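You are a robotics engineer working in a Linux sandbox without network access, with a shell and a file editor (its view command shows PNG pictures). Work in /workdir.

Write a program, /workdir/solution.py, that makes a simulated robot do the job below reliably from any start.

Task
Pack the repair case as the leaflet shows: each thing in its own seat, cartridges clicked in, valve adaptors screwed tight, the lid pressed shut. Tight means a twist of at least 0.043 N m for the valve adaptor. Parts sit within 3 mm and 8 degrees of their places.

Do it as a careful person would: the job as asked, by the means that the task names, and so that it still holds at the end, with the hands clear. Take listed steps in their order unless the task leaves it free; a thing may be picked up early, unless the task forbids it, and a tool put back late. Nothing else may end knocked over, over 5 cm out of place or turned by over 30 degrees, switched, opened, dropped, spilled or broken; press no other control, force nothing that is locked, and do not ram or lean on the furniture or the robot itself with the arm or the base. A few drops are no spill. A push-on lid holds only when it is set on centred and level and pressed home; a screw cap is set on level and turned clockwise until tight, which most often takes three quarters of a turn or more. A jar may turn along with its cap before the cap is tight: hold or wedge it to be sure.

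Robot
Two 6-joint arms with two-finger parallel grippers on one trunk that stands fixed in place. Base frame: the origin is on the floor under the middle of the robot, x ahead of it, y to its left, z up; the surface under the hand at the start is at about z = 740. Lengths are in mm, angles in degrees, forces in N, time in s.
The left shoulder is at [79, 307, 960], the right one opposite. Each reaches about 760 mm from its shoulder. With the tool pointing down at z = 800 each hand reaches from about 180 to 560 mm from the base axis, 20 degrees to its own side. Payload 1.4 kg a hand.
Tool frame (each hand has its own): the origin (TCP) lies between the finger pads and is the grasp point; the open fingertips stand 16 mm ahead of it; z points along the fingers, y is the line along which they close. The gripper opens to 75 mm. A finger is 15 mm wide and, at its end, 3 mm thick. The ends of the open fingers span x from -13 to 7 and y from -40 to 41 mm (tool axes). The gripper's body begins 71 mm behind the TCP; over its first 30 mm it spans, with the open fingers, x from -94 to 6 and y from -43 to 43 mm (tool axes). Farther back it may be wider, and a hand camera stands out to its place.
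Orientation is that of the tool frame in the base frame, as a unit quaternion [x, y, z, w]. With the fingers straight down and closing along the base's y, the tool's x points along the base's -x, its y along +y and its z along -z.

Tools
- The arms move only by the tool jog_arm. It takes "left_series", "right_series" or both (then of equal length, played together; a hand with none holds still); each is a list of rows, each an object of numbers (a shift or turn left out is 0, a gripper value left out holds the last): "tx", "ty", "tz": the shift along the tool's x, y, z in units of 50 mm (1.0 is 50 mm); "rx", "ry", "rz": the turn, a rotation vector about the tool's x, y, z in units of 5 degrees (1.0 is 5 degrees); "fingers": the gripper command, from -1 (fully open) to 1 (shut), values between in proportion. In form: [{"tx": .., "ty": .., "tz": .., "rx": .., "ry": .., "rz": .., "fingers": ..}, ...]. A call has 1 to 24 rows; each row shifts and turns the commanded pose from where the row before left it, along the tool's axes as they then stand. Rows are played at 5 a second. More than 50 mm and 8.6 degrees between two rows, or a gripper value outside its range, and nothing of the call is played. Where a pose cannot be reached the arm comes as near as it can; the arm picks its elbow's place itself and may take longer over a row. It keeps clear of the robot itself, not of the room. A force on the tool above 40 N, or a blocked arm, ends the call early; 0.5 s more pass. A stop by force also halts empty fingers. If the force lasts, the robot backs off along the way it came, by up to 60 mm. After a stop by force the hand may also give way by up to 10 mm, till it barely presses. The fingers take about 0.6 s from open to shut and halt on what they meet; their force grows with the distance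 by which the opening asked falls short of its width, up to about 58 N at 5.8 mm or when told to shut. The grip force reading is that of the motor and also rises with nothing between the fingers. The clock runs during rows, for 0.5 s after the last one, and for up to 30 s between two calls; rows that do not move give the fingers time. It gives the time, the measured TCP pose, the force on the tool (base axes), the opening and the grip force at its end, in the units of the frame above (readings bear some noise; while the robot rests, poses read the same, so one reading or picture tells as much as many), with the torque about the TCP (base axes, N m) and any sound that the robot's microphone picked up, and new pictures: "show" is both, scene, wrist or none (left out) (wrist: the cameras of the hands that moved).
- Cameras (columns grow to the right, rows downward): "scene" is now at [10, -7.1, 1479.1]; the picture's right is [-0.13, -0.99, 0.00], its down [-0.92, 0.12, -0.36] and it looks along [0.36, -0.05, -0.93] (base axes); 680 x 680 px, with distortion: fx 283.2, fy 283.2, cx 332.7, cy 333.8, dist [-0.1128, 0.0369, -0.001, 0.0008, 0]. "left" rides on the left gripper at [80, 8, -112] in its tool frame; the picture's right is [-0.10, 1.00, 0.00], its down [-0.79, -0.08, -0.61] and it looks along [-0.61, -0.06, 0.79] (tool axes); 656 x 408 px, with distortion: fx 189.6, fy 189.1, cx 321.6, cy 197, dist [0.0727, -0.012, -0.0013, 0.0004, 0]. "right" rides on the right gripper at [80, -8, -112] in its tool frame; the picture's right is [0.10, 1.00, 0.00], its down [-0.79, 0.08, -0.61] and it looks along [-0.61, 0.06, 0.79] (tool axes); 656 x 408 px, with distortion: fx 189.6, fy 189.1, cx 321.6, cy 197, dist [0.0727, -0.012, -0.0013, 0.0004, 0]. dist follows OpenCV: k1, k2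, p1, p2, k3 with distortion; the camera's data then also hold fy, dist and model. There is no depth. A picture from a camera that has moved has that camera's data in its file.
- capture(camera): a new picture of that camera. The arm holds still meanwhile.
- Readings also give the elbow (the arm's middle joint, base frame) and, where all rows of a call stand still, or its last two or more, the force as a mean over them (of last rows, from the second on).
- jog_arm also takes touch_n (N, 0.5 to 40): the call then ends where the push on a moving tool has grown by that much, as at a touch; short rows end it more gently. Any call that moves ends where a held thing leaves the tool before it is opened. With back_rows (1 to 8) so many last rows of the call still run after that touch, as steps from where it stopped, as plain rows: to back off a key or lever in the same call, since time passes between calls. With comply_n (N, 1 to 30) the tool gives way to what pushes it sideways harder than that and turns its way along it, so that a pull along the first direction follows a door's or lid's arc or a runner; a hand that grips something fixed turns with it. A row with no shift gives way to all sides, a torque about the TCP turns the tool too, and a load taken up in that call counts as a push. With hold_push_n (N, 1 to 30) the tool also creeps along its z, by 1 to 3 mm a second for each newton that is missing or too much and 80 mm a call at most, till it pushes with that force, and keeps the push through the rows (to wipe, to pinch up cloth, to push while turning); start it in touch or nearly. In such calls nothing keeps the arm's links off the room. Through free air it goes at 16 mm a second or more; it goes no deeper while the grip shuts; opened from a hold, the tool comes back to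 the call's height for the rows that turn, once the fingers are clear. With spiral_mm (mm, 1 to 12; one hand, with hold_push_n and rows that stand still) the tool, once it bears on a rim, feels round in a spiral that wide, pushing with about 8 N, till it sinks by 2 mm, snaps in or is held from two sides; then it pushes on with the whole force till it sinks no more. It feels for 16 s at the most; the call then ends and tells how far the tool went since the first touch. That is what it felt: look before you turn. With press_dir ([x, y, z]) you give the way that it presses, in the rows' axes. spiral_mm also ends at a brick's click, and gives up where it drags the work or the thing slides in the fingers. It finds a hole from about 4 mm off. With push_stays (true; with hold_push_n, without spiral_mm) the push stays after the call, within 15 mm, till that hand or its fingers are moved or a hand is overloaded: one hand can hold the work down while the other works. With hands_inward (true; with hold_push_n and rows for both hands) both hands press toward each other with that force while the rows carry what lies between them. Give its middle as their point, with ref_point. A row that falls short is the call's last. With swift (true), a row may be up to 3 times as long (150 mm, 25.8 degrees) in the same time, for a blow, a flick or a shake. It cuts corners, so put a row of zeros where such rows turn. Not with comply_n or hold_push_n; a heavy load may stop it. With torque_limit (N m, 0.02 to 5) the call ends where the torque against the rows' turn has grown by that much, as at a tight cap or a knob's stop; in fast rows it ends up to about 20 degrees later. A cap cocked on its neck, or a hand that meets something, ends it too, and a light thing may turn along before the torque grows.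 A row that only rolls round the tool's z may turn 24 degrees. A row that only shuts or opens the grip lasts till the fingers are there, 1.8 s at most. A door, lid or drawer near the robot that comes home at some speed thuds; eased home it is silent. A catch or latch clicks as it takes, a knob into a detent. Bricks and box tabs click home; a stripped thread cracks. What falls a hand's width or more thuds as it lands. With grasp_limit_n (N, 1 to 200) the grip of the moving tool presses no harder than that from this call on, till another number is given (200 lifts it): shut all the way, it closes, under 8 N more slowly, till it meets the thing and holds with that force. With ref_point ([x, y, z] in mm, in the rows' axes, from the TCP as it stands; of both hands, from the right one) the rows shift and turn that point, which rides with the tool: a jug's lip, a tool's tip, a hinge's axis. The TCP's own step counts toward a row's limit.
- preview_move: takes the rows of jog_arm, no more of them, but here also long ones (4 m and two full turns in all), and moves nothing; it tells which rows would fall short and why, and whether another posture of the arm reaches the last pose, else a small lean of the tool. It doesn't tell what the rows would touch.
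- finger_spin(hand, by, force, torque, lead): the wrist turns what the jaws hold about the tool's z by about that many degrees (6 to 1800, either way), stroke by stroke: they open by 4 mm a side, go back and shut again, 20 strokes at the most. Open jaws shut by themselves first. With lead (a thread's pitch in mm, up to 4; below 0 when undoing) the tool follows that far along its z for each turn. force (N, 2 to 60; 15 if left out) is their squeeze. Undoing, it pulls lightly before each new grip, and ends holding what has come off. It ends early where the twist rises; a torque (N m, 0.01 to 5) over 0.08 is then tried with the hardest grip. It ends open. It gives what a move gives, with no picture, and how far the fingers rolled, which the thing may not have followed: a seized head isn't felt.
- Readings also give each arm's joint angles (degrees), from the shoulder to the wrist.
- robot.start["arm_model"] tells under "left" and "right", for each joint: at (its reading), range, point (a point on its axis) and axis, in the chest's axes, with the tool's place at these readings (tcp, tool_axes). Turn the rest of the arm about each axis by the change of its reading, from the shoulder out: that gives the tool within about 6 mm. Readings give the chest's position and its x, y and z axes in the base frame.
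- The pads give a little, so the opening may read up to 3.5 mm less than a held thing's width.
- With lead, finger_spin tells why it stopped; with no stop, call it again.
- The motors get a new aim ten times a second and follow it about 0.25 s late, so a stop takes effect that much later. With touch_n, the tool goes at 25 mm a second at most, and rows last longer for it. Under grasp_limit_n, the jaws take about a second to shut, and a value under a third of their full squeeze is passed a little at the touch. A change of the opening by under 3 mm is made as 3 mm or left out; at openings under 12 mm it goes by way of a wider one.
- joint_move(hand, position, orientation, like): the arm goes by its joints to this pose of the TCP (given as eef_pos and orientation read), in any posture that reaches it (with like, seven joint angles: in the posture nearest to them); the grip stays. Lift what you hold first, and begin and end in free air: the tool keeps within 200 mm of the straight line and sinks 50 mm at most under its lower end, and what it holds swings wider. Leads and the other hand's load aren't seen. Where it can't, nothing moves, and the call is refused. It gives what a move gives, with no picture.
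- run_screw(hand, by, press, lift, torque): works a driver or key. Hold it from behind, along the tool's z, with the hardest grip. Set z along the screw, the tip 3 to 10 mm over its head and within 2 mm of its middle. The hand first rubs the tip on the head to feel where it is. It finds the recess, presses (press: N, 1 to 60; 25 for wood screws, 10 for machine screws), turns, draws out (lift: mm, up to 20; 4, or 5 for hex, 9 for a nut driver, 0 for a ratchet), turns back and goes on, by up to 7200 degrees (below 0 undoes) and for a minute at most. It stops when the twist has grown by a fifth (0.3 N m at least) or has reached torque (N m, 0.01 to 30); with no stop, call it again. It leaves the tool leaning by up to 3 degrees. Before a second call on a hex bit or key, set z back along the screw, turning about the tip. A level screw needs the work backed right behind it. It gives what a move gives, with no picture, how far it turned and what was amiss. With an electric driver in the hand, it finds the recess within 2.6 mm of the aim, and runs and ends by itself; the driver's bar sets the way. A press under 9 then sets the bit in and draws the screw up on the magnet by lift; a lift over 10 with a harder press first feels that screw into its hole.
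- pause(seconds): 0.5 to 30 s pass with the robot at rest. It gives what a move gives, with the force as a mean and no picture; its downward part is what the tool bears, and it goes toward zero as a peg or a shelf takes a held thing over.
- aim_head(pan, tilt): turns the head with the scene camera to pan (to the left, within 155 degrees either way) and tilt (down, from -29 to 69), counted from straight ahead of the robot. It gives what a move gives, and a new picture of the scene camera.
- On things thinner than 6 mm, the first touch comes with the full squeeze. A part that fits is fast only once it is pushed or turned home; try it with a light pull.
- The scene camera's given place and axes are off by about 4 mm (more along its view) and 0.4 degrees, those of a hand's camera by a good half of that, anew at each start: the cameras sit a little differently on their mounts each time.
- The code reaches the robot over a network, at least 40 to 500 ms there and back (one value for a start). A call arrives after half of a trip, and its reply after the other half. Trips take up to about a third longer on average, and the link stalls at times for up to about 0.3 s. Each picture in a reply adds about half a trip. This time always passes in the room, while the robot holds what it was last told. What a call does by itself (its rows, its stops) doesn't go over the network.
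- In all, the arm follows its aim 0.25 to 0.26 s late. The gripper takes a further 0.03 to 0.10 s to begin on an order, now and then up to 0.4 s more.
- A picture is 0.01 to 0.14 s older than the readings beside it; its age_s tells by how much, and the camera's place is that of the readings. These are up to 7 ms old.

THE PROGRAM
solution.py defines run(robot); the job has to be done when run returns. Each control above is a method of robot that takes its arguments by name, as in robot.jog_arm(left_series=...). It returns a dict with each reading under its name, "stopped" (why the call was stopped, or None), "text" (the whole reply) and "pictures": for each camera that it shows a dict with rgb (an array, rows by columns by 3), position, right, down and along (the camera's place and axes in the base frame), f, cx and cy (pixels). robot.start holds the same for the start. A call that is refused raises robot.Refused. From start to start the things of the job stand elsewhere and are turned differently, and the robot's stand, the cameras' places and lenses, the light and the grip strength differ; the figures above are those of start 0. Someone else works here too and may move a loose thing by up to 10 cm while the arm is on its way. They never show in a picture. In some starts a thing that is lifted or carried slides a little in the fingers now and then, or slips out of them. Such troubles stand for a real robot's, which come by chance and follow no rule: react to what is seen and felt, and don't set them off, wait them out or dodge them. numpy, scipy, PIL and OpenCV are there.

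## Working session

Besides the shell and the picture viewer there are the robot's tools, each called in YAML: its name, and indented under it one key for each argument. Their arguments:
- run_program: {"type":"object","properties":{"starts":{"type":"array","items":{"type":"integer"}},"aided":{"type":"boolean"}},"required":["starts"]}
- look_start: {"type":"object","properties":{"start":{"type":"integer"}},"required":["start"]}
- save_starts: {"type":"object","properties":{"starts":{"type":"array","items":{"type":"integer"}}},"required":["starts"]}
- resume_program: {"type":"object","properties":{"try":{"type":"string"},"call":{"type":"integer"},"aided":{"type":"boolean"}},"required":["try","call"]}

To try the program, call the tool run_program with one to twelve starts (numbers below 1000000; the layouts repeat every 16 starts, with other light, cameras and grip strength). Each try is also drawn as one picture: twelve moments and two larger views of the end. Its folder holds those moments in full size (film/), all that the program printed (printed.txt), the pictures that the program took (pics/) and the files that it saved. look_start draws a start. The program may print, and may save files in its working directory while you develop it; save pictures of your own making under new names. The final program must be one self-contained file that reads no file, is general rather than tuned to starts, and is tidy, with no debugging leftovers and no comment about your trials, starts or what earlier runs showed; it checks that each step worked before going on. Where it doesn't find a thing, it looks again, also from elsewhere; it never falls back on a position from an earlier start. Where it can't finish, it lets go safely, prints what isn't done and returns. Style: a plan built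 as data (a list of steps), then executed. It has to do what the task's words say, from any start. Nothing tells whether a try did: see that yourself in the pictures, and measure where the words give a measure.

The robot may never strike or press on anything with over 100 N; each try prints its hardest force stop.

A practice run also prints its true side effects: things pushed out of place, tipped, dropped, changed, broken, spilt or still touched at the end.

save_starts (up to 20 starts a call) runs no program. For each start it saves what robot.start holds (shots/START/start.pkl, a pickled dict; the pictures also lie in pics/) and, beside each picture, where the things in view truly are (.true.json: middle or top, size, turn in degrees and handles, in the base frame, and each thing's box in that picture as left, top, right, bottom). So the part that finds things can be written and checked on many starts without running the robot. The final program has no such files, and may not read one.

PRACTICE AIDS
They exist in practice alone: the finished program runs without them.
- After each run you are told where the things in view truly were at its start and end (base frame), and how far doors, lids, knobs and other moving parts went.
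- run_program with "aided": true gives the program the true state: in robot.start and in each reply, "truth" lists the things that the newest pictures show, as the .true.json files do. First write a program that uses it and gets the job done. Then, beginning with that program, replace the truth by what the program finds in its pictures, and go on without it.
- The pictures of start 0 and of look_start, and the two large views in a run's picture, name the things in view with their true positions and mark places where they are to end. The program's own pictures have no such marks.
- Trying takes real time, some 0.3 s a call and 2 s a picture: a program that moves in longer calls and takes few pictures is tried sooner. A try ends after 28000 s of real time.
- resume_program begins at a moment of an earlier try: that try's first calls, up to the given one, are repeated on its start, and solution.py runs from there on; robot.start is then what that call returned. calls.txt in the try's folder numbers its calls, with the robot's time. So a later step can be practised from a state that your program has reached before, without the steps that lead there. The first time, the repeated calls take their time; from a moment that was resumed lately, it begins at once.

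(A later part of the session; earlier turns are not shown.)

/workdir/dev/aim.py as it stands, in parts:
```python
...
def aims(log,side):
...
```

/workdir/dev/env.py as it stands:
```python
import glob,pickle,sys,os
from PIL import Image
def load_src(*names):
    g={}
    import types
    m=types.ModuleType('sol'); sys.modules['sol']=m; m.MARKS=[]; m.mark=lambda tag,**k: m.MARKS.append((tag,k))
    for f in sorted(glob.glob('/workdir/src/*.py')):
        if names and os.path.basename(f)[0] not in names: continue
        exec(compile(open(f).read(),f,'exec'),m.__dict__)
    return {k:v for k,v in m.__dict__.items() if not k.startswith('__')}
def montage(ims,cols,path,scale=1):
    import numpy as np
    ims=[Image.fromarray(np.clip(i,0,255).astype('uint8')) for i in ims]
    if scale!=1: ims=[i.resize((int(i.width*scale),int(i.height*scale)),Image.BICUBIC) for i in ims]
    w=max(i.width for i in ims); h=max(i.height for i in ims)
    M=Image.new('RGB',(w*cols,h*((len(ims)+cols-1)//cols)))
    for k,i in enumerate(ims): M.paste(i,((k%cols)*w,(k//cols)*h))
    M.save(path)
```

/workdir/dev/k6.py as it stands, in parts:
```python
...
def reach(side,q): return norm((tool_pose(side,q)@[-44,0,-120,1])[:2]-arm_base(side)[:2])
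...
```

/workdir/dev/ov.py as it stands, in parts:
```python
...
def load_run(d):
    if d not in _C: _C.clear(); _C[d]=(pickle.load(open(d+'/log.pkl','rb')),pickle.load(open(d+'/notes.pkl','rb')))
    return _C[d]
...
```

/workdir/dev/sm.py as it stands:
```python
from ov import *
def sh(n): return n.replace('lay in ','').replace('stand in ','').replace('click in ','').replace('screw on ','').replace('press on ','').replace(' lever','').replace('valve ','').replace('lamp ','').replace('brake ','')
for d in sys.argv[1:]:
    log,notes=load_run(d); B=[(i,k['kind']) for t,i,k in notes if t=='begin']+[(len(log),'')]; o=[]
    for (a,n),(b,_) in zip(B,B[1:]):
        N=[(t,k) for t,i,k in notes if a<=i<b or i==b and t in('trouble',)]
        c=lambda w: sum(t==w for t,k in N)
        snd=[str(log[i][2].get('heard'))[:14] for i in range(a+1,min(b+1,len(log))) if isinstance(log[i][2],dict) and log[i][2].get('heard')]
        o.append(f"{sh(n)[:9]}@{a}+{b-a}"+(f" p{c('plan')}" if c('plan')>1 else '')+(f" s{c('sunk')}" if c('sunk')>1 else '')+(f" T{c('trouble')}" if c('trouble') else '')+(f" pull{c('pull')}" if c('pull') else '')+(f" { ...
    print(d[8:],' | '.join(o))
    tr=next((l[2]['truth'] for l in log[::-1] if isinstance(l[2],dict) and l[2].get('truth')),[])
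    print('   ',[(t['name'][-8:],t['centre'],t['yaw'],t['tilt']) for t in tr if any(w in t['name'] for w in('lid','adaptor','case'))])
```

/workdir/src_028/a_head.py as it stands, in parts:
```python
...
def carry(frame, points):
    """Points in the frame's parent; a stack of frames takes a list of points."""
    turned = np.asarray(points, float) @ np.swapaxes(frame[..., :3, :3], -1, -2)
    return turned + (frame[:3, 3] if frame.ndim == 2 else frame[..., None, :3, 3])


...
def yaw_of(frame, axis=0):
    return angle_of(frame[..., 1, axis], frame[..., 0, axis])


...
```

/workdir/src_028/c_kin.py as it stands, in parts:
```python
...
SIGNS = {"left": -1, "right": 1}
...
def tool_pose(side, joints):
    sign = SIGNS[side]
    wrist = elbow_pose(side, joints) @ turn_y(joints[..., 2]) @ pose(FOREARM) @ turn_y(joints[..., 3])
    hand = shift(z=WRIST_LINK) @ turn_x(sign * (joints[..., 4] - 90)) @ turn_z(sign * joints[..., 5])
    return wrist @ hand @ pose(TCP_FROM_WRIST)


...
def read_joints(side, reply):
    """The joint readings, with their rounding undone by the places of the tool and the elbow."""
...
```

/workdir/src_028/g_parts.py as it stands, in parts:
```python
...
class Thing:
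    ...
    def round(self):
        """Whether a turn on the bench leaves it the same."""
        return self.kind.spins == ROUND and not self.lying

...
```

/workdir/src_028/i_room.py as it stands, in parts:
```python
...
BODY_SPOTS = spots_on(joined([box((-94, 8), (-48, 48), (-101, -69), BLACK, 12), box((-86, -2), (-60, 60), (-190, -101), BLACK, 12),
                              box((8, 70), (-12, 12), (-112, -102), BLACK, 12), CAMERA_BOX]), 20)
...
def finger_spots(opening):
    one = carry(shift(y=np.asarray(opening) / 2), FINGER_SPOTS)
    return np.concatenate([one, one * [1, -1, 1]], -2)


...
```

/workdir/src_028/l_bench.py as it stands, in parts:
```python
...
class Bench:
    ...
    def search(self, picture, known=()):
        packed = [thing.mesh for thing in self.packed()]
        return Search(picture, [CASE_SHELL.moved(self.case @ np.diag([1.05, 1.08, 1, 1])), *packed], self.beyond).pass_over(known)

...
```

```bash
cd /workdir/dev; python3 sm.py ../runs/028_start* 2>&1 | fold -w 220; python3 show.py ../runs/028_start23 chalk pot | fold -w 220 | head -90
```

```text
028_start22 look roun@0+60 | bring the@60+75 p4 | green@135+33 | yellow@168+29 | blue@197+36 | cartridge@233+53 p2 ['snap'] | cartridge@286+45 p2 ['snap'] | spoke key@331+25 | patch tin@356+36 p2 T1 | rim tape@392+28 | p
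ad 1@420+28 | pad 2@448+56 s3 | adaptor 1@504+384 p2 | adaptor 2@888+513 p2 | cell 1@1401+51 p2 | cell 2@1452+50 p2 | inflator @1502+30 | chalk@1532+20 | glue pot@1552+28 | lid@1580+58 p2 ['snap'] | stand cle@1638+3
    [('air case', [413.0, 162.0, 751.0], -5.0, 0)]
028_start23 look roun@0+64 | bring the@64+0 | green@64+35 | yellow@99+33 | blue@132+38 | cartridge@170+45 p2 ['snap'] | cartridge@215+175 p3 pull6 ['snap'] | spoke key@390+31 | patch tin@421+30 | rim tape@451+26 | pad 1@
477+37 p2 T1 | pad 2@514+26 | adaptor 1@540+166 p2 | adaptor 2@706+176 p2 | cell 1@882+33 | cell 2@915+27 | inflator @942+29 | chalk@971+209 p4 s8 T6 pull1 | glue pot@1180+48 p6 T6 | lid@1228+33 ['snap'] | stand cle@1261
+4
    [('air case', [326.0, 81.0, 751.0], -88.0, 0), (' adaptor', [337.0, -39.0, 760.0], -135.0, 0)]
028_start24 look roun@0+54 | bring the@54+75 p3 | green@129+56 p2 | yellow@185+32 | blue@217+28 | cartridge@245+41 ['snap'] | cartridge@286+30 ['snap'] | spoke key@316+37 | patch tin@353+30 | rim tape@383+29 | pad 1@412+
33 | pad 2@445+32 | adaptor 1@477+167 p2 | adaptor 2@644+168 p3 | cell 1@812+52 p2 | cell 2@864+48 p2 | inflator @912+37 | chalk@949+36 | glue pot@985+37 | lid@1022+58 p2 ['snap'] | stand cle@1080+4
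    [('air case', [373.0, -52.0, 751.0], -108.0, 0)]
028_start42 look roun@0+59 | bring the@59+64 p3 | green@123+52 p2 | yellow@175+34 | blue@209+33 | cartridge@242+28 ['snap'] | cartridge@270+43 p2 ['snap'] | spoke key@313+34 | patch tin@347+24 | rim tape@371+27 | pad 1@3
98+31 | pad 2@429+43 p2 | adaptor 1@472+135 | adaptor 2@607+199 p3 T1 | cell 1@806+61 p2 | cell 2@867+151 p6 T1 pull1 | inflator @1018+30 | chalk@1048+41 | glue pot@1089+25 | lid@1114+56 s2 ['snap'] | stand cle@1170+4
    [('air case', [341.0, -52.0, 751.0], -98.0, 0)]

begin971 kind=stand in chalk | pull971 kind=chalk cost=8.6 tilt=8.0 way=65 -113 elbow=114 | thing977 0.29 [15.0 -29 -3.6 -.0 .0 .0] | trouble977 why=the chalk is not where it was | follow981 score=.8 change=-1.6 -.8 -.0 
-.0 -.0 -.0 | strays1006 finds=[('chalk', np.float32(0.84), [573.0, -243.0, 746.0]), ('chalk', np.float32(0.82), [566.0, -127.0, 746.0]), ('chalk', np.float32(0.93), [173.0, 15.0, 755.0]), ('chalk', np.float32(0.8), [169
.0, 12.0, 755.0]), ('chalk', np.float32(0.8), [574.0, -247.0, 746.0]), ('chalk', np.float32(0.87), [570.0, 153.0, 746.0]), ('chalk', np.float32(0.72), [271.0, 136.0, 756.0])] | strays1010 finds=[('chalk', np.float32(0.84
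), [573.0, -243.0, 746.0]), ('chalk', np.float32(0.82), [566.0, -127.0, 746.0]), ('chalk', np.float32(0.93), [173.0, 15.0, 755.0]), ('chalk', np.float32(0.8), [169.0, 12.0, 755.0]), ('chalk', np.float32(0.8), [574.0, -24
7.0, 746.0]), ('chalk', np.float32(0.87), [570.0, 153.0, 746.0]), ('chalk', np.float32(0.72), [271.0, 136.0, 756.0]), ('chalk', np.float32(0.7), [274.0, 135.0, 756.0])] | plan1010 kind=chalk cost=17.3 side=right direct t
ilt=15.0 | trouble1012 why=the arm was stopped | follow1018 score=.8 change=.1 -1.9 -.0 -.0 -.0 .1 | plan1018 kind=chalk cost=19.6 side=left direct tilt=23 | thing1022 0.94 [.8 -3.9 -5.4 .0 .0 -.0] | touch1025 rise=-.3 e
lbow=107 lean=22 finely | thing1026 0.32 [5.3 -.6 6.3 -.0 -.0 -.0] | shut1030 opening=10.9 off=-.4 .4 tips=11.0 | again1033 likeness=None | load1033 -0.04 [-.7 -.3 .0 -.0 .0 .0] | held1035 0.61 | over1035 gap=14.3 change
=.0 2.4 .0 .9 -1.2 .0 lean=.5 | held1042 0.60 | over1042 gap=15.3 change=.0 2.4 .0 .1 .4 .0 lean=.4 | held1045 0.62 | sunk1045 elbow=95 lean=23 gaps=.2 .6 off=-.3 -1.0 9.4 .3 2.2 .7 | held1047 0.67 | over1047 gap=8.8 cha
nge=.0 1.6 .0 1.7 -1.8 .0 lean=1.0 | held1052 0.61 | over1052 gap=8.5 change=.0 1.4 .0 .9 .1 .0 lean=.8 | held1056 0.53 | sunk1056 elbow=95 lean=23 gaps=-.1 .4 off=-2.7 -1.0 9.2 .3 2.7 .8 | held1058 0.60 | over1058 gap=7
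.4 change=.0 1.0 .0 2.0 2.3 .0 lean=.7 | held1063 0.68 | over1063 gap=5.3 change=.0 .9 .0 .1 -.4 .0 lean=.9 | held1066 0.71 | sunk1066 elbow=95 lean=24 gaps=.3 .8 off=-1.4 -.2 9.5 .5 3.0 .9 | held1068 0.62 | over1068 gap
=8.4 change=.0 1.4 .0 .6 -.1 .0 lean=1.6 | held1071 0.72 | sunk1071 elbow=95 lean=23 gaps=.3 .9 off=-1.7 -1.0 9.6 .0 2.9 1.0 | held1073 0.60 | over1073 gap=6.6 change=.0 1.0 .0 2.5 .8 .0 lean=1.1 | held1076 0.63 | over10
76 gap=6.2 change=.0 1.0 .0 -.7 -.3 .0 lean=1.4 | held1080 0.46/0.49@-5 | sunk1080 elbow=95 lean=24 gaps=-.1 .5 off=-3.5 -1.0 9.2 -.0 3.1 .8 | held1082 0.63 | over1082 gap=7.8 change=.0 1.0 .0 2.3 3.1 .0 lean=1.1 | held1
088 0.61 | over1088 gap=5.1 change=.0 .9 .0 .0 -.5 .0 lean=1.0 | held1094 0.64 | sunk1094 elbow=95 lean=23 gaps=-.4 .1 off=-1.0 -1.8 8.9 -.1 2.8 1.0 | held1096 0.59 | over1096 gap=9.7 change=.0 1.4 .0 1.7 2.4 .0 lean=.9 
| held1102 0.64 | over1102 gap=6.3 change=.0 1.1 .0 .7 -.7 .0 lean=.4 | held1110 0.57 | sunk1110 elbow=95 lean=23 gaps=.2 .6 off=-.4 -1.5 9.4 .0 2.2 .8 | held1112 0.64 | over1112 gap=6.3 change=.0 1.3 .0 2.8 -2.0 .0 lean
=1.8 | held1117 0.53 | over1117 gap=7.7 change=.0 1.3 .0 -.1 -.3 .0 lean=2.0 | held1119 0.46/0.47@-5 | sunk1119 elbow=95 lean=24 gaps=.2 .9 off=-5.1 -.8 9.6 .3 3.9 1.0 | trouble1120 why=the chalk does not go into its sea
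t | follow1130 score=.8 change=-1.9 .7 -.0 -.0 -.0 .3 | plan1130 kind=chalk cost=19.6 side=right direct tilt=7.5 | trouble1133 why=the arm was stopped | follow1140 score=.8 change=-.0 -.0 -.0 -.0 -.0 -.0 | plan1140 kind=
chalk cost=24 side=left direct tilt=15.0 | thing1144 0.31 [32 -15.2 8.9 .0 -.0 -.0] | trouble1144 why=the chalk is not where it was | follow1148 score=.8 change=-.0 .0 -.0 -.0 -.0 .0 | strays1173 finds=[('chalk', np.floa
t32(0.84), [573.0, -243.0, 746.0]), ('chalk', np.float32(0.82), [566.0, -127.0, 746.0]), ('chalk', np.float32(0.92), [171.0, 13.0, 755.0]), ('chalk', np.float32(0.81), [167.0, 9.0, 755.0]), ('chalk', np.float32(0.8), [57
6.0, -247.0, 746.0]), ('chalk', np.float32(0.87), [568.0, 153.0, 746.0]), ('chalk', np.float32(0.72), [272.0, 136.0, 756.0])] | strays1176 finds=[('chalk', np.float32(0.84), [573.0, -243.0, 746.0]), ('chalk', np.float32(
0.82), [566.0, -127.0, 746.0]), ('chalk', np.float32(0.92), [171.0, 13.0, 755.0]), ('chalk', np.float32(0.81), [167.0, 9.0, 755.0]), ('chalk', np.float32(0.8), [576.0, -247.0, 746.0]), ('chalk', np.float32(0.87), [568.0,
 153.0, 746.0]), ('chalk', np.float32(0.72), [272.0, 136.0, 756.0]), ('chalk', np.float32(0.7), [274.0, 134.0, 756.0])] | trouble1176 why=the chalk is out of reach | follow1180 score=.8 change=-.7 -2.6 -.0 -.0 -.0 .1 | 
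begin1180 kind=stand in glue pot | plan1180 kind=glue pot cost=16.2 side=left tilt=30 | trouble1182 why=the arm was stopped | follow1188 score=.8 change=.0 .0 -.0 -.0 -.0 -.0 | plan1188 kind=glue pot cost=23 side=left ti
lt=30 | trouble1190 why=the arm was stopped | follow1196 score=.8 change=.0 .0 -.0 -.0 -.0 .0 | plan1196 kind=glue pot cost=30 side=left tilt=30 | trouble1198 why=the arm was stopped | follow1204 score=.8 change=.0 -.0 -
.0 -.0 -.0 -.0 | plan1204 kind=glue pot cost=37 side=left tilt=30 | trouble1206 why=the arm was stopped | follow1212 score=.8 change=-.0 .0 -.0 -.0 -.0 -.0 | plan1212 kind=glue pot cost=44 side=left tilt=30 | trouble1214
 why=the arm was stopped | follow1220 score=.8 change=-.0 .0 -.0 -.0 -.0 -.0 | plan1220 kind=glue pot cost=51 side=left tilt=30 | trouble1222 why=the arm was stopped | follow1228 score=.8 change=-.0 .0 -.0 -.0 -.0 -.0 | 
```

```bash
cd /workdir/dev; cat tx.py; python3 tx.py ../runs/028_start23 960 1230 | cut -c1-330 | head -40
```

```text
import sys,pickle,re
log=pickle.load(open(sys.argv[1]+'/log.pkl','rb'))
a,b=int(sys.argv[2]),int(sys.argv[3])
for i,(c,args,r) in enumerate(log):
    if a<=i<=b and isinstance(r,dict) and 'text' in r:
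        t=r['text']
        if r.get('stopped') or any(w in t for w in('out of reach','would meet')):
            print(i,c,r.get('stopped'),[l for l in t.split('\n') if any(w in l for w in('out of reach','would meet'))][:2], [round(x) for x in r['left_eef_pos']],[round(x) for x in r['right_eef_pos']])
1012 jog_arm None ["right hand out of reach, approached as far as the arm can: row 12 (row 12: the arm would meet the robot's body; short by 18.0 mm and 0.0 degrees)"] [160, 530, 1016] [181, 22, 878]
1133 jog_arm None ["right hand out of reach, approached as far as the arm can: row 7 (row 7: the arm would meet the robot's body; short by 4.0 mm and 0.0 degrees)"] [160, 528, 1017] [177, 15, 804]
1182 jog_arm None ["left hand out of reach, approached as far as the arm can: row 14 (row 14: the arm would meet the robot's body; short by 7.0 mm and 0.0 degrees)"] [180, 398, 844] [170, -530, 1011]
1190 jog_arm None ["left hand out of reach, approached as far as the arm can: row 13 (row 13: the arm would meet the robot's body; short by 7.0 mm and 0.0 degrees)"] [179, 398, 866] [170, -529, 1010]
1198 jog_arm None ["left hand out of reach, approached as far as the arm can: row 14 (row 14: the arm would meet the robot's body; short by 22.0 mm and 0.0 degrees)"] [182, 399, 856] [170, -529, 1010]
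1206 jog_arm None ["left hand out of reach, approached as far as the arm can: row 14 (row 14: the arm would meet the robot's body; short by 8.0 mm and 0.0 degrees)"] [181, 400, 845] [170, -529, 1010]
1214 jog_arm None ["left hand out of reach, approached as far as the arm can: row 14 (row 14: the arm would meet the robot's body; short by 13.0 mm and 0.0 degrees)"] [181, 397, 851] [170, -529, 1010]
1222 jog_arm None ["left hand out of reach, approached as far as the arm can: row 13 (row 13: the arm would meet the robot's body; short by 16.0 mm and 1.0 degrees)"] [181, 397, 874] [170, -529, 1010]
```

```bash
cd /workdir/dev; cat aim.py; cat ../src/c_kin.py; cat wrap.py; ls ../runs
```

```text
from ov import *
def aims(log,side):
    out={}; aim=None
    for i,(c,a,r) in enumerate(log):
        if c=='joint_move' and a['hand']==side: aim=pose(a['position'],Rotation.from_quat(a['orientation']).as_matrix())
        if c=='jog_arm' and side+'_series' in a and aim is not None:
            path=[]
            for row in a[side+'_series']:
                aim=aim@from_six(np.array([row.get(k,0) for k in('tx','ty','tz','rx','ry','rz')])*[50,50,50,5,5,5]); path.append(aim)
            out[i]=joints_for(side,np.array(path))
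    return out
if __name__=='__main__':
    log,notes=load_run(sys.argv[1]); side=sys.argv[2]; A=aims(log,side)
    for i in range(int(sys.argv[3]),int(sys.argv[4])):
        if i in A:
            r=log[i][2]; q=read_joints(side,r)
            print(i,len(A[i]),'read',q,'aim-read',A[i][-1]-q,'lead',A[i][max(-2,-len(A[i]))]-A[i][-1],'F',np.round(r[side+'_ft_force']),np.round(r[side+'_eef_pos'],1))
# ---------------------------------------------------------------- the arms' build

SIGNS = {"left": -1, "right": 1}
JOINT_RANGE = np.array([[-148, -88, 16, -88, 2, -118], [173, 118, 175, 88, 178, 118]], float)
UPPER_ARM, FOREARM, WRIST_LINK = 264.0, (-60.0, 0.0, 245.0), 74.0
TCP_FROM_WRIST = np.array([44.0, 0.0, 166.3])
DOWN = turn_y(180)


def arm_base(side):
    return np.array([60.0, -300.0 * SIGNS[side], 960.0])


def elbow_pose(side, joints):
    turned = pose(arm_base(side)) @ turn_z(SIGNS[side] * joints[..., 0])
    return turned @ shift(20) @ turn_y(joints[..., 1]) @ shift(z=UPPER_ARM)


def tool_pose(side, joints):
    sign = SIGNS[side]
    wrist = elbow_pose(side, joints) @ turn_y(joints[..., 2]) @ pose(FOREARM) @ turn_y(joints[..., 3])
    hand = shift(z=WRIST_LINK) @ turn_x(sign * (joints[..., 4] - 90)) @ turn_z(sign * joints[..., 5])
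    return wrist @ hand @ pose(TCP_FROM_WRIST)


def joints_for(side, tool, least_elbow=0.0):
    """The joint angles for tool poses. Those that are too far off for the least bend of the elbow are drawn in."""
    sign = SIGNS[side]
    x, y, z = np.moveaxis((tool @ pose(-TCP_FROM_WRIST))[..., :3, 3] - arm_base(side), -1, 0)
    heading = angle_of(y, x)
    seen = turn_z(-heading) @ tool
    pitch = angle_of(seen[..., 0, 2], seen[..., 2, 2]) % 360
    swing = -np.degrees(np.arcsin(np.clip(seen[..., 1, 2], -1, 1)))
    roll = yaw_of(turn_x(-swing) @ turn_y(-pitch) @ seen)
    out = np.hypot(x, y) - 20 - WRIST_LINK * np.sin(np.radians(pitch))
    up = z - WRIST_LINK * np.cos(np.radians(pitch))
    forearm = norm(FOREARM)
    bend = np.arccos(np.clip((out ** 2 + up ** 2 - UPPER_ARM ** 2 - forearm ** 2) / (2 * UPPER_ARM * forearm), -1, 1))
    bend = np.maximum(bend, np.radians(least_elbow + angle_of(FOREARM[0], FOREARM[2])))
    shoulder = angle_of(out, up) - angle_of(forearm * np.sin(bend), UPPER_ARM + forearm * np.cos(bend))
    elbow = np.degrees(bend) - angle_of(FOREARM[0], FOREARM[2])
    return np.stack([sign * heading, shoulder, elbow, pitch - shoulder - elbow, 90 + sign * swing, sign * roll], -1)


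def joint_room(joints):
    """How far the nearest joint is from an end of its range."""
    return np.minimum(joints - JOINT_RANGE[0], JOINT_RANGE[1] - joints).min(-1)


def leverage(side, joints, point=(0, 0, 0)):
    """How a point of the tool shifts, and how the tool turns, for a degree of each joint: a 6 x 6 matrix."""
    here, nudged = (tool_pose(side, angles) @ pose(point) for angles in (joints, joints + 0.01 * np.eye(6)))
    return np.hstack([nudged[:, :3, 3] - here[:3, 3], to_six(nudged @ inverse(here))[:, 3:]]).T / 0.01


def read_joints(side, reply):
    """The joint readings, with their rounding undone by the places of the tool and the elbow."""
    def places(angles):
        return np.concatenate([tool_pose(side, angles)[..., :3, 3], elbow_pose(side, angles)[..., :3, 3]], -1)

    joints = np.delete(np.array(reply[side + "_joint angles"], float), 2)
    slope = (places(joints + 0.01 * np.eye(6)) - places(joints)).T / 0.01
    miss = np.concatenate([reply[side + "_eef_pos"], reply[side + "_elbow"]]) - places(joints)
    weighted = slope.T * [100, 100, 100, 9, 9, 0]
    return joints + np.linalg.solve(weighted @ slope + 800 * np.eye(6), weighted @ miss)




# ================= dev wrapper
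import pickle as _pk, time as _tm, traceback as _tb
def _small(r):
    if not r.get('pictures'): return r
    return {**r,'pictures':{n:{**d,'rgb':cv2.imencode('.jpg',np.ascontiguousarray(np.asarray(d['rgb'])[...,2::-1]),[cv2.IMWRITE_JPEG_QUALITY,90,cv2.IMWRITE_JPEG_SAMPLING_FACTOR,cv2.IMWRITE_JPEG_SAMPLING_FACTOR_444])[1].tobytes()} for n,d in r['pictures'].items()}}
class _Log:
    def __init__(s,r): s._r=r; s.start=r.start; s.Refused=r.Refused; s.log=[('start',{},r.start)]; s.tag=''
    def __getattr__(s,name):
        def f(**k):
            try: out=getattr(s._r,name)(**k)
            except s.Refused as e: s.log.append((name,k,str(e))); raise
            s.log.append((name,k,_small(out))); return out
        return f
NOTES=[]
def mark(tag,**k): NOTES.append((tag,len(_ROBOT.log)-1,k))
_run=run
def run(robot):
    global _ROBOT
    _ROBOT=_Log(robot); t=_tm.time()
    try: _run(_ROBOT)
    except Exception: print(_tb.format_exc()[-1500:])
    finally:
        _pk.dump(_ROBOT.log,open('log.pkl','wb')); _pk.dump(NOTES,open('notes.pkl','wb')); print('real',round(_tm.time()-t),'cpu',round(_tm.process_time()))
002_start5
003_start5
004_start7
005_start7
006_start7
007_start10
008_start10
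009_start26
010_start0
010_start1
010_start2
010_start3
010_start4
010_start5
010_start6
010_start7
011_start10
011_start11
011_start12
011_start13
011_start14
011_start15
011_start8
011_start9
012_start0
013_start0
014_start0
015_start0
016_start0
016_start10
016_start12
016_start3
017_start0
017_start10
017_start12
017_start3
018_start10
018_start13
018_start3
018_start7
019_start0
019_start2
019_start4
019_start5
020_start12
020_start3
020_start6
020_start8
021_start1
021_start11
021_start13
021_start5
022_start7
023_start0
023_start2
023_start4
023_start7
024_start0
024_start14
024_start7
024_start9
025_start7
026_start11
026_start14
026_start5
026_start9
027_start17
027_start18
027_start19
027_start20
028_start22
028_start23
028_start24
028_start42
```

```bash
cd /workdir/dev; cat > wm.py <<'E'
from aim import *
import re,glob
np.set_printoptions(linewidth=220,suppress=True,precision=0)
OUT=[]
for d in sys.argv[1:]:
    try: log,notes=load_run(d)
    except Exception as e: print(d,'no'); continue
    A={s:aims(log,s) for s in SIGNS}
    for i,(c,a,r) in enumerate(log):
        if c!='jog_arm' or not isinstance(r,dict): continue
        m=re.search(r'(left|right) hand out of reach.*',r['text'])
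        if not m or 'would meet' not in r['text']: continue
        side=m.group(1)
        if i not in A[side]: continue
        rows=re.findall(r'row (\d+): the arm would meet ([^;]*); short by ([\d.]+) mm',r['text'])
        n=int(rows[0][0]); T=tool_pose(side,A[side][i]); t=T[n-1]; op=r[side+'_width']
        OUT.append((d,i,side,T,n,op,float(rows[0][2]),read_joints(side,r)))
        f=carry(t,finger_spots(op)); b=carry(t,BODY_SPOTS)
        def near(p):
            s=(p[:,2]>780)&(p[:,2]<900)&(abs(p[:,1])<470)
            return p[s][p[s][:,0].argmin()] if s.any() else None
        print(d[-11:],i,side,'row',n,'/',len(T),rows[0][1][-8:],rows[0][2],'aim',t[:3,3],'prev',T[max(n-2,0)][:3,3],'z',t[:3,2].round(2).tolist(),'xhead %.0f'%yaw_of(t),'op %.0f'%op,'finger',near(f),'body',near(b))
pickle.dump(OUT,open('/tmp/wm.pkl','wb'))
E
python3 wm.py ../runs/024* ../runs/026* ../runs/027* ../runs/028* 2>&1 | cut -c1-260; grep -l . ../runs/025_start7/* | head; cat ../runs/025_start7/printed.txt | cut -c1-200 | head -70
```

```text
/024_start7 905 left row 4 / 9 t's body 4.0 aim [165. 494. 756.] prev [166. 497. 758.] z [0.02, 0.05, -1.0] xhead -79 op 42 finger None body [154. 469. 866.]
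/024_start7 1086 right row 3 / 10 t's body 15.0 aim [164.  18. 863.] prev [164.  18. 883.] z [-0.25, 0.01, -0.97] xhead 180 op 42 finger [153.  -5. 852.] body None
/024_start7 1095 left row 3 / 10 t's body 17.0 aim [159.  -1. 863.] prev [157.  -3. 884.] z [-0.25, -0.04, -0.97] xhead 175 op 43 finger [147. -25. 853.] body None
/024_start7 1105 right row 3 / 10 t's body 12.0 aim [164.  18. 863.] prev [164.  18. 883.] z [-0.25, 0.01, -0.97] xhead 180 op 42 finger [153.  -5. 852.] body None
/024_start7 1114 left row 3 / 10 t's body 16.0 aim [159.  -1. 863.] prev [157.  -3. 884.] z [-0.25, -0.04, -0.97] xhead 175 op 43 finger [147. -25. 853.] body None
/024_start7 1124 right row 4 / 11 t's body 17.0 aim [163.  18. 861.] prev [164.  18. 881.] z [-0.25, 0.01, -0.97] xhead 180 op 42 finger [153.  -5. 850.] body None
/024_start7 1133 left row 3 / 10 t's body 15.0 aim [159.  -1. 863.] prev [157.  -3. 884.] z [-0.25, -0.04, -0.97] xhead 175 op 42 finger [147. -24. 853.] body None
/024_start7 1142 left row 10 / 17 t's body 23.0 aim [170. 404. 849.] prev [172. 402. 872.] z [-0.22, -0.04, -0.98] xhead -169 op 36 finger [157. 422. 837.] body [257. 458. 898.]
/024_start7 1150 left row 13 / 21 t's body 6.0 aim [176. 398. 870.] prev [179. 401. 899.] z [-0.21, 0.09, -0.97] xhead 160 op 36 finger [160. 383. 858.] body None
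/024_start7 1158 left row 9 / 17 t's body 4.0 aim [172. 402. 871.] prev [177. 407. 900.] z [-0.22, -0.03, -0.98] xhead -171 op 36 finger [160. 420. 860.] body None
/024_start7 1166 left row 13 / 21 t's body 5.0 aim [176. 398. 870.] prev [179. 402. 899.] z [-0.21, 0.09, -0.97] xhead 160 op 36 finger [160. 383. 858.] body None
/024_start7 1174 left row 13 / 20 t's body 17.0 aim [172. 400. 854.] prev [175. 398. 882.] z [-0.58, 0.02, -0.82] xhead 175 op 50 finger [157. 374. 848.] body [230. 349. 897.]
/024_start7 1182 left row 10 / 17 t's body 23.0 aim [170. 404. 849.] prev [172. 402. 872.] z [-0.22, -0.04, -0.98] xhead -169 op 36 finger [157. 422. 837.] body [257. 458. 898.]
028_start23 1012 right row 12 / 19 t's body 18.0 aim [174.  19. 854.] prev [174.  20. 877.] z [-0.25, 0.01, -0.97] xhead 179 op 42 finger [164.  -4. 842.] body [270. -30. 900.]
028_start23 1133 right row 7 / 10 t's body 4.0 aim [170.  13. 793.] prev [174.  12. 808.] z [-0.12, 0.02, -0.99] xhead 179 op 42 finger [162.  35. 780.] body [143.   0. 898.]
028_start23 1182 left row 14 / 20 t's body 7.0 aim [179. 401. 831.] prev [180. 401. 853.] z [-0.47, 0.02, -0.88] xhead 175 op 50 finger [165. 375. 822.] body [211. 352. 891.]
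028_start23 1190 left row 13 / 20 t's body 7.0 aim [180. 401. 853.] prev [182. 398. 881.] z [-0.47, 0.02, -0.88] xhead 175 op 50 finger [165. 375. 845.] body [251. 348. 892.]
028_start23 1198 left row 14 / 20 t's body 22.0 aim [179. 401. 830.] prev [180. 401. 853.] z [-0.47, 0.02, -0.88] xhead 175 op 50 finger [165. 375. 822.] body [211. 352. 890.]
028_start23 1206 left row 14 / 20 t's body 8.0 aim [179. 401. 830.] prev [180. 401. 853.] z [-0.47, 0.02, -0.88] xhead 175 op 50 finger [165. 375. 822.] body [211. 352. 891.]
028_start23 1214 left row 14 / 20 t's body 13.0 aim [179. 401. 830.] prev [180. 401. 853.] z [-0.47, 0.02, -0.88] xhead 175 op 50 finger [165. 375. 822.] body [211. 352. 890.]
028_start23 1222 left row 13 / 20 t's body 16.0 aim [180. 401. 853.] prev [182. 398. 880.] z [-0.47, 0.02, -0.88] xhead 175 op 50 finger [165. 375. 844.] body [251. 348. 892.]
../runs/025_start7/calls.txt
../runs/025_start7/film.png
../runs/025_start7/log.pkl
../runs/025_start7/notes.pkl
../runs/025_start7/printed.txt
../runs/025_start7/probe.pkl
../runs/025_start7/solution.py
(42, 20, 0, 0, 752) left hand would fall short: row 2 (row 2: the arm would meet the robot's body; short by 166.0 mm and 0.0 degrees; no clear posture reaches the last pose from here)
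(42, 20, 0, 0, 770) left hand would fall short: row 2 (row 2: the arm would meet the robot's body; short by 81.0 mm and 0.0 degrees; no clear posture reaches the last pose from here)
(42, 20, 0, 0, 790) left hand would fall short: row 2 (row 2: the arm would meet the robot's body; short by 81.0 mm and 0.0 degrees; no clear posture reaches the last pose from here)
real 51 cpu 1grep: ../runs/025_start7/film: Is a directory
grep: ../runs/025_start7/pics: Is a directory
```

```bash
cd /workdir/dev; python3 show.py ../runs/028_start42 chalk pot lid | fold -w 220 | head -40; cat ov.py; cat rw.py
```

```text
begin1048 kind=stand in chalk | plan1048 kind=chalk cost=3.6 side=left direct tilt=.0 | thing1052 0.90 [1.0 -.7 -3.4 .0 .0 -.0] | touch1055 rise=1.6 elbow=122 lean=.6 finely | thing1056 0.80 [-1.4 2.7 -2.9 .0 -.0 .0] | s
hut1060 opening=11.0 off=-.5 -.5 tips=11.5 | again1063 likeness=None | load1063 0.18 [-.2 -2.0 -.0 .0 .0 -.0] | held1066 0.59 | over1066 gap=16.0 change=.0 1.8 .0 -1.4 2.4 .0 lean=.5 | held1071 0.57 | over1071 gap=15.8 c
hange=.0 1.8 .0 -.7 .9 .0 lean=.7 | held1078 0.58 | over1078 gap=13.1 change=.0 1.5 .0 2.4 -.1 .0 lean=.5 | held1083 0.64 | over1083 gap=13.0 change=.0 1.5 .0 .1 .8 .0 lean=.3 | held1086 0.34 | sunk1086 elbow=54 lean=2.4
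 gaps=-9.6 -9.3 off=.1 -.2 -.5 -.7 1.5 .1 | packed1089 score=.9 off=-.4 -.2 .4 | 
begin1089 kind=stand in glue pot | plan1089 kind=glue pot cost=1.8 side=left direct tilt=.0 | thing1092 0.89 [-3.0 -4.8 -.9 .0 -.0 .0] | touch1095 rise=1.8 elbow=81 lean=.5 finely | thing1096 0.85 [.5 2.7 -.9 .0 -.0 -.0]
 | shut1103 opening=18.7 off=-1.7 -.8 tips=7.3 | again1106 likeness=None | load1106 0.77 [-.3 -.5 -.0 .0 -.0 -.0] | held1109 0.83 | over1109 gap=11.3 change=.0 1.4 .0 -.3 .3 .0 lean=1.1 | held1111 0.61 | sunk1111 elbow=6
2 lean=2.2 gaps=-5.4 -4.8 off=-.5 -.7 1.9 -1.3 1.1 .0 | packed1114 score=.8 off=-.4 .3 .6 | 
begin1114 kind=press on lid | plan1114 kind=lid cost=1.4 side=right direct tilt=.0 | thing1119 0.87 [-6.8 3.1 -1.0 .0 .0 .4] | touch1122 rise=-2.5 elbow=91 lean=.5 finely | thing1123 0.85 [.7 -.7 -2.5 -.0 -.0 .1] | shut1
125 opening=13.7 off=.7 .1 tips=36 | again1128 likeness=None | load1128 0.84 [.2 -.7 -.0 -.0 -.0 -.0] | case1131 0.54 [.5 1.8 .2 .1 -.2 -.6] | held1131 0.07/0.18@1 | lid1131 score=85 change=-.4 .3 -.0 | over1131 gap=24 c
hange=.0 4.7 .0 -1.5 3.4 -.4 lean=.9 rough | case1133 0.59 [-.8 -1.7 .0 -.0 .2 .1] | held1133 0.12/0.21@1 | lid1133 score=84 change=-.3 .3 -.0 | over1133 gap=13.9 change=.0 2.0 .0 -.2 -.8 -.1 lean=.4 | stood1134 gaps=-3.
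7 29 past=-4.8 -7.8 corner=-1.0 -1.0 | slid1135 gaps=-9.6 27 past=4.7 -2.6 off=5.8 -4.0 -.0 | laid1136 gaps=-3.7 18.1 past=7.7 .0 off=6.7 .5 .3 | slid1137 gaps=-5.1 20 past=8.3 13.0 off=7.9 .6 .7 | laid1138 gaps=-.9 3.9 
past=8.1 16.2 off=-.2 -.8 .4 | case1139 0.52 [.2 .2 -.5 .2 .6 -.1] | held1139 0.12/0.20@7 | lid1139 score=80 change=.7 5.0 -.0 | sunk1139 elbow=92 lean=2.6 gaps=2.7 10.9 off=-8.4 -15.1 15.2 -.4 -1.4 .5 | case1141 0.49 [-
.7 .2 .5 -.2 -.3 -.0] | held1141 0.18 | lid1141 score=81 change=.6 4.3 -.0 | over1141 gap=13.6 change=.0 1.2 .0 .9 17.3 .5 lean=2.0 rough | case1143 0.57 [1.0 .7 .6 -.1 -.2 .2] | held1143 0.22 | lid1143 score=82 change=.
4 4.4 -.0 | over1143 gap=11.4 change=.0 1.4 .0 2.0 3.3 -.1 lean=.1 | case1150 0.57 [-.2 -.6 -.1 .0 -.2 .1] | held1150 0.19 | lid1150 score=83 change=.4 3.8 -.0 | over1150 gap=10.4 change=.0 1.4 .0 .9 2.1 -.1 lean=.1 | st
ood1157 gaps=-7.7 23 past=-5.4 -.5 corner=-1.0 -1.0 | slid1158 gaps=-8.8 27 past=1.2 -.0 off=5.2 -4.2 .1 | laid1159 gaps=-7.5 13.5 past=1.7 -1.2 off=7.2 .0 .1 | slid1160 gaps=-7.5 23 past=2.1 1.0 off=10.3 .1 .3 | laid116
1 gaps=-5.5 -.5 past=.6 .5 off=.1 -1.0 -.1 | case1162 0.51 [-.2 -.3 -.1 .2 .5 -.2] | held1162 0.07/0.28@1 | lid1162 score=86 change=-.0 1.4 -.0 | sunk1162 elbow=92 lean=2.6 gaps=-8.7 -1.6 off=-.7 -.1 3.3 -.0 -1.4 .1 | 
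from env import *
import numpy as np, cv2
np.set_printoptions(linewidth=220,suppress=True,precision=1)
globals().update(load_src())
_C={}
def load_run(d):
    if d not in _C: _C.clear(); _C[d]=(pickle.load(open(d+'/log.pkl','rb')),pickle.load(open(d+'/notes.pkl','rb')))
    return _C[d]
def unpack(d): return {**d,'rgb':cv2.imdecode(np.frombuffer(d['rgb'],np.uint8),1)[...,::-1]} if isinstance(d['rgb'],bytes) else d
def pic_at(log,i,side):
    for j in range(i,-1,-1):
        r=log[j][2]
        if isinstance(r,dict) and side in r.get('pictures',{}): return Picture(unpack(r['pictures'][side])),r
def outline(img,P,mesh,col,Z,lo):
    Q=object.__new__(Picture); vars(Q).update(vars(P)); Q.matrix=P.matrix.copy(); Q.matrix[:2]*=Z; Q.matrix[:2,2]+=(Z-1)/2-np.array(lo)*Z; Q.height,Q.width=img.shape[:2]
    d=draw(Q,mesh.moved(inverse(P.camera)),2,1)
    if d is None: return
    g=(d.colour.sum(2)/3+200*d.cover).astype(np.float32); e=(np.abs(cv2.Sobel(g,-1,1,0,ksize=1))+np.abs(cv2.Sobel(g,-1,0,1,ksize=1)))>22
    e=e&(d.cover>0.5)
    img[d.window][e]=0.4*img[d.window][e]+0.6*np.array(col)
def tile(P,centre,meshes,half=55,Z=3,text='',gamma=0.75):
    c=P.pixels(carry(inverse(P.camera),centre)); lo=np.clip(np.rint(c-half).astype(int),0,[P.width-2*half,P.height-2*half])
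    img=cv2.resize(P.rgb[lo[1]:lo[1]+2*half,lo[0]:lo[0]+2*half],None,fx=Z,fy=Z,interpolation=cv2.INTER_CUBIC); img=255*(np.clip(img,0,255)/255)**gamma
    for m,col in meshes: outline(img,P,m,col,Z,lo)
    img=np.clip(img,0,255).astype(np.uint8); cv2.putText(img,text,(3,13),0,0.45,(255,255,0),1); return img
def tiles(d,ids,case=False,half=55,Z=3,raw=False):
    log,notes=load_run(d); out=[]
    for t,i,k in notes:
        if i in ids and 'camera' in k:
            P,r=pic_at(log,i,k['side']); P.camera=k['camera']; K=KINDS[k['kind']]
            ms=[(K.mesh.moved(k['found']),(255,0,255))]+([(CASE_MESH.moved(k['case']),(0,255,255))] if case and 'case' in k else [])
            c=carry(k['found'],K.centre)
            if raw: out.append(tile(P,c,[],half,Z,f"{t}{i}"))
            out.append(tile(P,c,ms,half,Z,f"{t}{i} {k['score']:.2f}"))
    return out
if __name__=='__main__':
    a=sys.argv; ids=[int(x) for x in a[2:] if x.isdigit()]
    montage(tiles(a[1],ids,'case' in a,raw='raw' in a),4,'/workdir/v/ov.png')
from ov import *
# usage: rw.py run side ids... [zN]  raw pictures
log,notes=load_run(sys.argv[1]); side=sys.argv[2]; out=[]
for i in [int(x) for x in sys.argv[3:] if x.isdigit()]:
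    P,r=pic_at(log,i,side); im=(255*(np.clip(P.rgb,0,255)/255)**0.75).astype(np.uint8).copy(); cv2.putText(im,str(i),(3,16),0,0.6,(255,255,0),1); out.append(im)
montage(out,2,'/workdir/v/ov.png')
```

```bash
cd /workdir/dev; python3 ov.py ../runs/028_start42 1056 1063 1089 1106 raw; cp ../v/ov.png ../v/a.png; python3 rw.py ../runs/028_start42 left 1063 1086 1089 1114; cp ../v/ov.png ../v/b.png; python3 - <<'E'
from ov import *
log,notes=load_run('../runs/028_start42')
last=None
for i,(c,a,r) in enumerate(log):
    if i>1045 and isinstance(r,dict):
        for t in r.get('truth',[]) or []:
            if 'chalk' in str(t.get('name')):
                s=str({k:v for k,v in t.items() if k not in('box','name','size','handles')})
                if s!=last: print(i,s[:200])
                last=s
E
```

```text
1046 {'centre': [345.0, 415.0, 755.0], 'yaw': -171.0, 'tilt': 0, 'foot_top_z': [740.0, 770.0]}
1060 {'centre': [344.0, 415.0, 755.0], 'yaw': -170.0, 'tilt': 0, 'foot_top_z': [740.0, 770.0]}
1061 {'centre': [349.0, 418.0, 762.0], 'yaw': -170.0, 'tilt': 1, 'foot_top_z': [747.0, 778.0]}
1062 {'centre': [349.0, 419.0, 784.0], 'yaw': -170.0, 'tilt': 1, 'foot_top_z': [769.0, 799.0]}
1064 {'centre': [334.0, -110.0, 826.0], 'yaw': 143.0, 'tilt': 2, 'foot_top_z': [811.0, 841.0]}
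1065 {'centre': [262.0, -171.0, 785.0], 'yaw': 137.0, 'tilt': 1, 'foot_top_z': [770.0, 801.0]}
1067 {'centre': [267.0, -173.0, 784.0], 'yaw': 137.0, 'tilt': 2, 'foot_top_z': [769.0, 799.0]}
1068 {'centre': [263.0, -171.0, 785.0], 'yaw': 137.0, 'tilt': 1, 'foot_top_z': [770.0, 800.0]}
1069 {'centre': [265.0, -170.0, 784.0], 'yaw': 137.0, 'tilt': 1, 'foot_top_z': [769.0, 800.0]}
1070 {'centre': [264.0, -171.0, 785.0], 'yaw': 137.0, 'tilt': 1, 'foot_top_z': [770.0, 800.0]}
1072 {'centre': [267.0, -172.0, 784.0], 'yaw': 137.0, 'tilt': 1, 'foot_top_z': [769.0, 800.0]}
1073 {'centre': [266.0, -172.0, 785.0], 'yaw': 137.0, 'tilt': 1, 'foot_top_z': [769.0, 800.0]}
1075 {'centre': [265.0, -172.0, 784.0], 'yaw': 137.0, 'tilt': 1, 'foot_top_z': [769.0, 799.0]}
1076 {'centre': [265.0, -170.0, 783.0], 'yaw': 137.0, 'tilt': 1, 'foot_top_z': [768.0, 798.0]}
1077 {'centre': [266.0, -173.0, 783.0], 'yaw': 137.0, 'tilt': 2, 'foot_top_z': [768.0, 798.0]}
1078 {'centre': [266.0, -173.0, 783.0], 'yaw': 137.0, 'tilt': 2, 'foot_top_z': [767.0, 798.0]}
1079 {'centre': [265.0, -171.0, 783.0], 'yaw': 137.0, 'tilt': 1, 'foot_top_z': [767.0, 798.0]}
1080 {'centre': [265.0, -171.0, 782.0], 'yaw': 137.0, 'tilt': 1, 'foot_top_z': [767.0, 798.0]}
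1081 {'centre': [265.0, -171.0, 782.0], 'yaw': 137.0, 'tilt': 1, 'foot_top_z': [767.0, 797.0]}
1082 {'centre': [264.0, -171.0, 782.0], 'yaw': 137.0, 'tilt': 1, 'foot_top_z': [767.0, 797.0]}
1084 {'centre': [265.0, -170.0, 782.0], 'yaw': 137.0, 'tilt': 1, 'foot_top_z': [767.0, 797.0]}
1085 {'centre': [262.0, -166.0, 761.0], 'yaw': 137.0, 'tilt': 1, 'foot_top_z': [746.0, 776.0]}
1086 {'centre': [263.0, -166.0, 762.0], 'yaw': 137.0, 'tilt': 1, 'foot_top_z': [746.0, 777.0]}
1087 {'centre': [263.0, -166.0, 761.0], 'yaw': 137.0, 'tilt': 0, 'foot_top_z': [746.0, 776.0]}
1135 {'centre': [263.0, -166.0, 761.0], 'yaw': 138.0, 'tilt': 0, 'foot_top_z': [746.0, 776.0]}
1140 {'centre': [265.0, -162.0, 764.0], 'yaw': 140.0, 'tilt': 28, 'foot_top_z': [747.0, 780.0]}
1142 {'centre': [265.0, -162.0, 764.0], 'yaw': 139.0, 'tilt': 25, 'foot_top_z': [748.0, 781.0]}
1146 {'centre': [265.0, -163.0, 764.0], 'yaw': 139.0, 'tilt': 25, 'foot_top_z': [748.0, 781.0]}
1151 {'centre': [265.0, -163.0, 764.0], 'yaw': 139.0, 'tilt': 24, 'foot_top_z': [748.0, 781.0]}
1159 {'centre': [265.0, -163.0, 764.0], 'yaw': 139.0, 'tilt': 24, 'foot_top_z': [747.0, 781.0]}
1160 {'centre': [264.0, -163.0, 764.0], 'yaw': 139.0, 'tilt': 23, 'foot_top_z': [747.0, 781.0]}
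1168 {'centre': [264.0, -163.0, 764.0], 'yaw': 139.0, 'tilt': 22, 'foot_top_z': [747.0, 781.0]}
```

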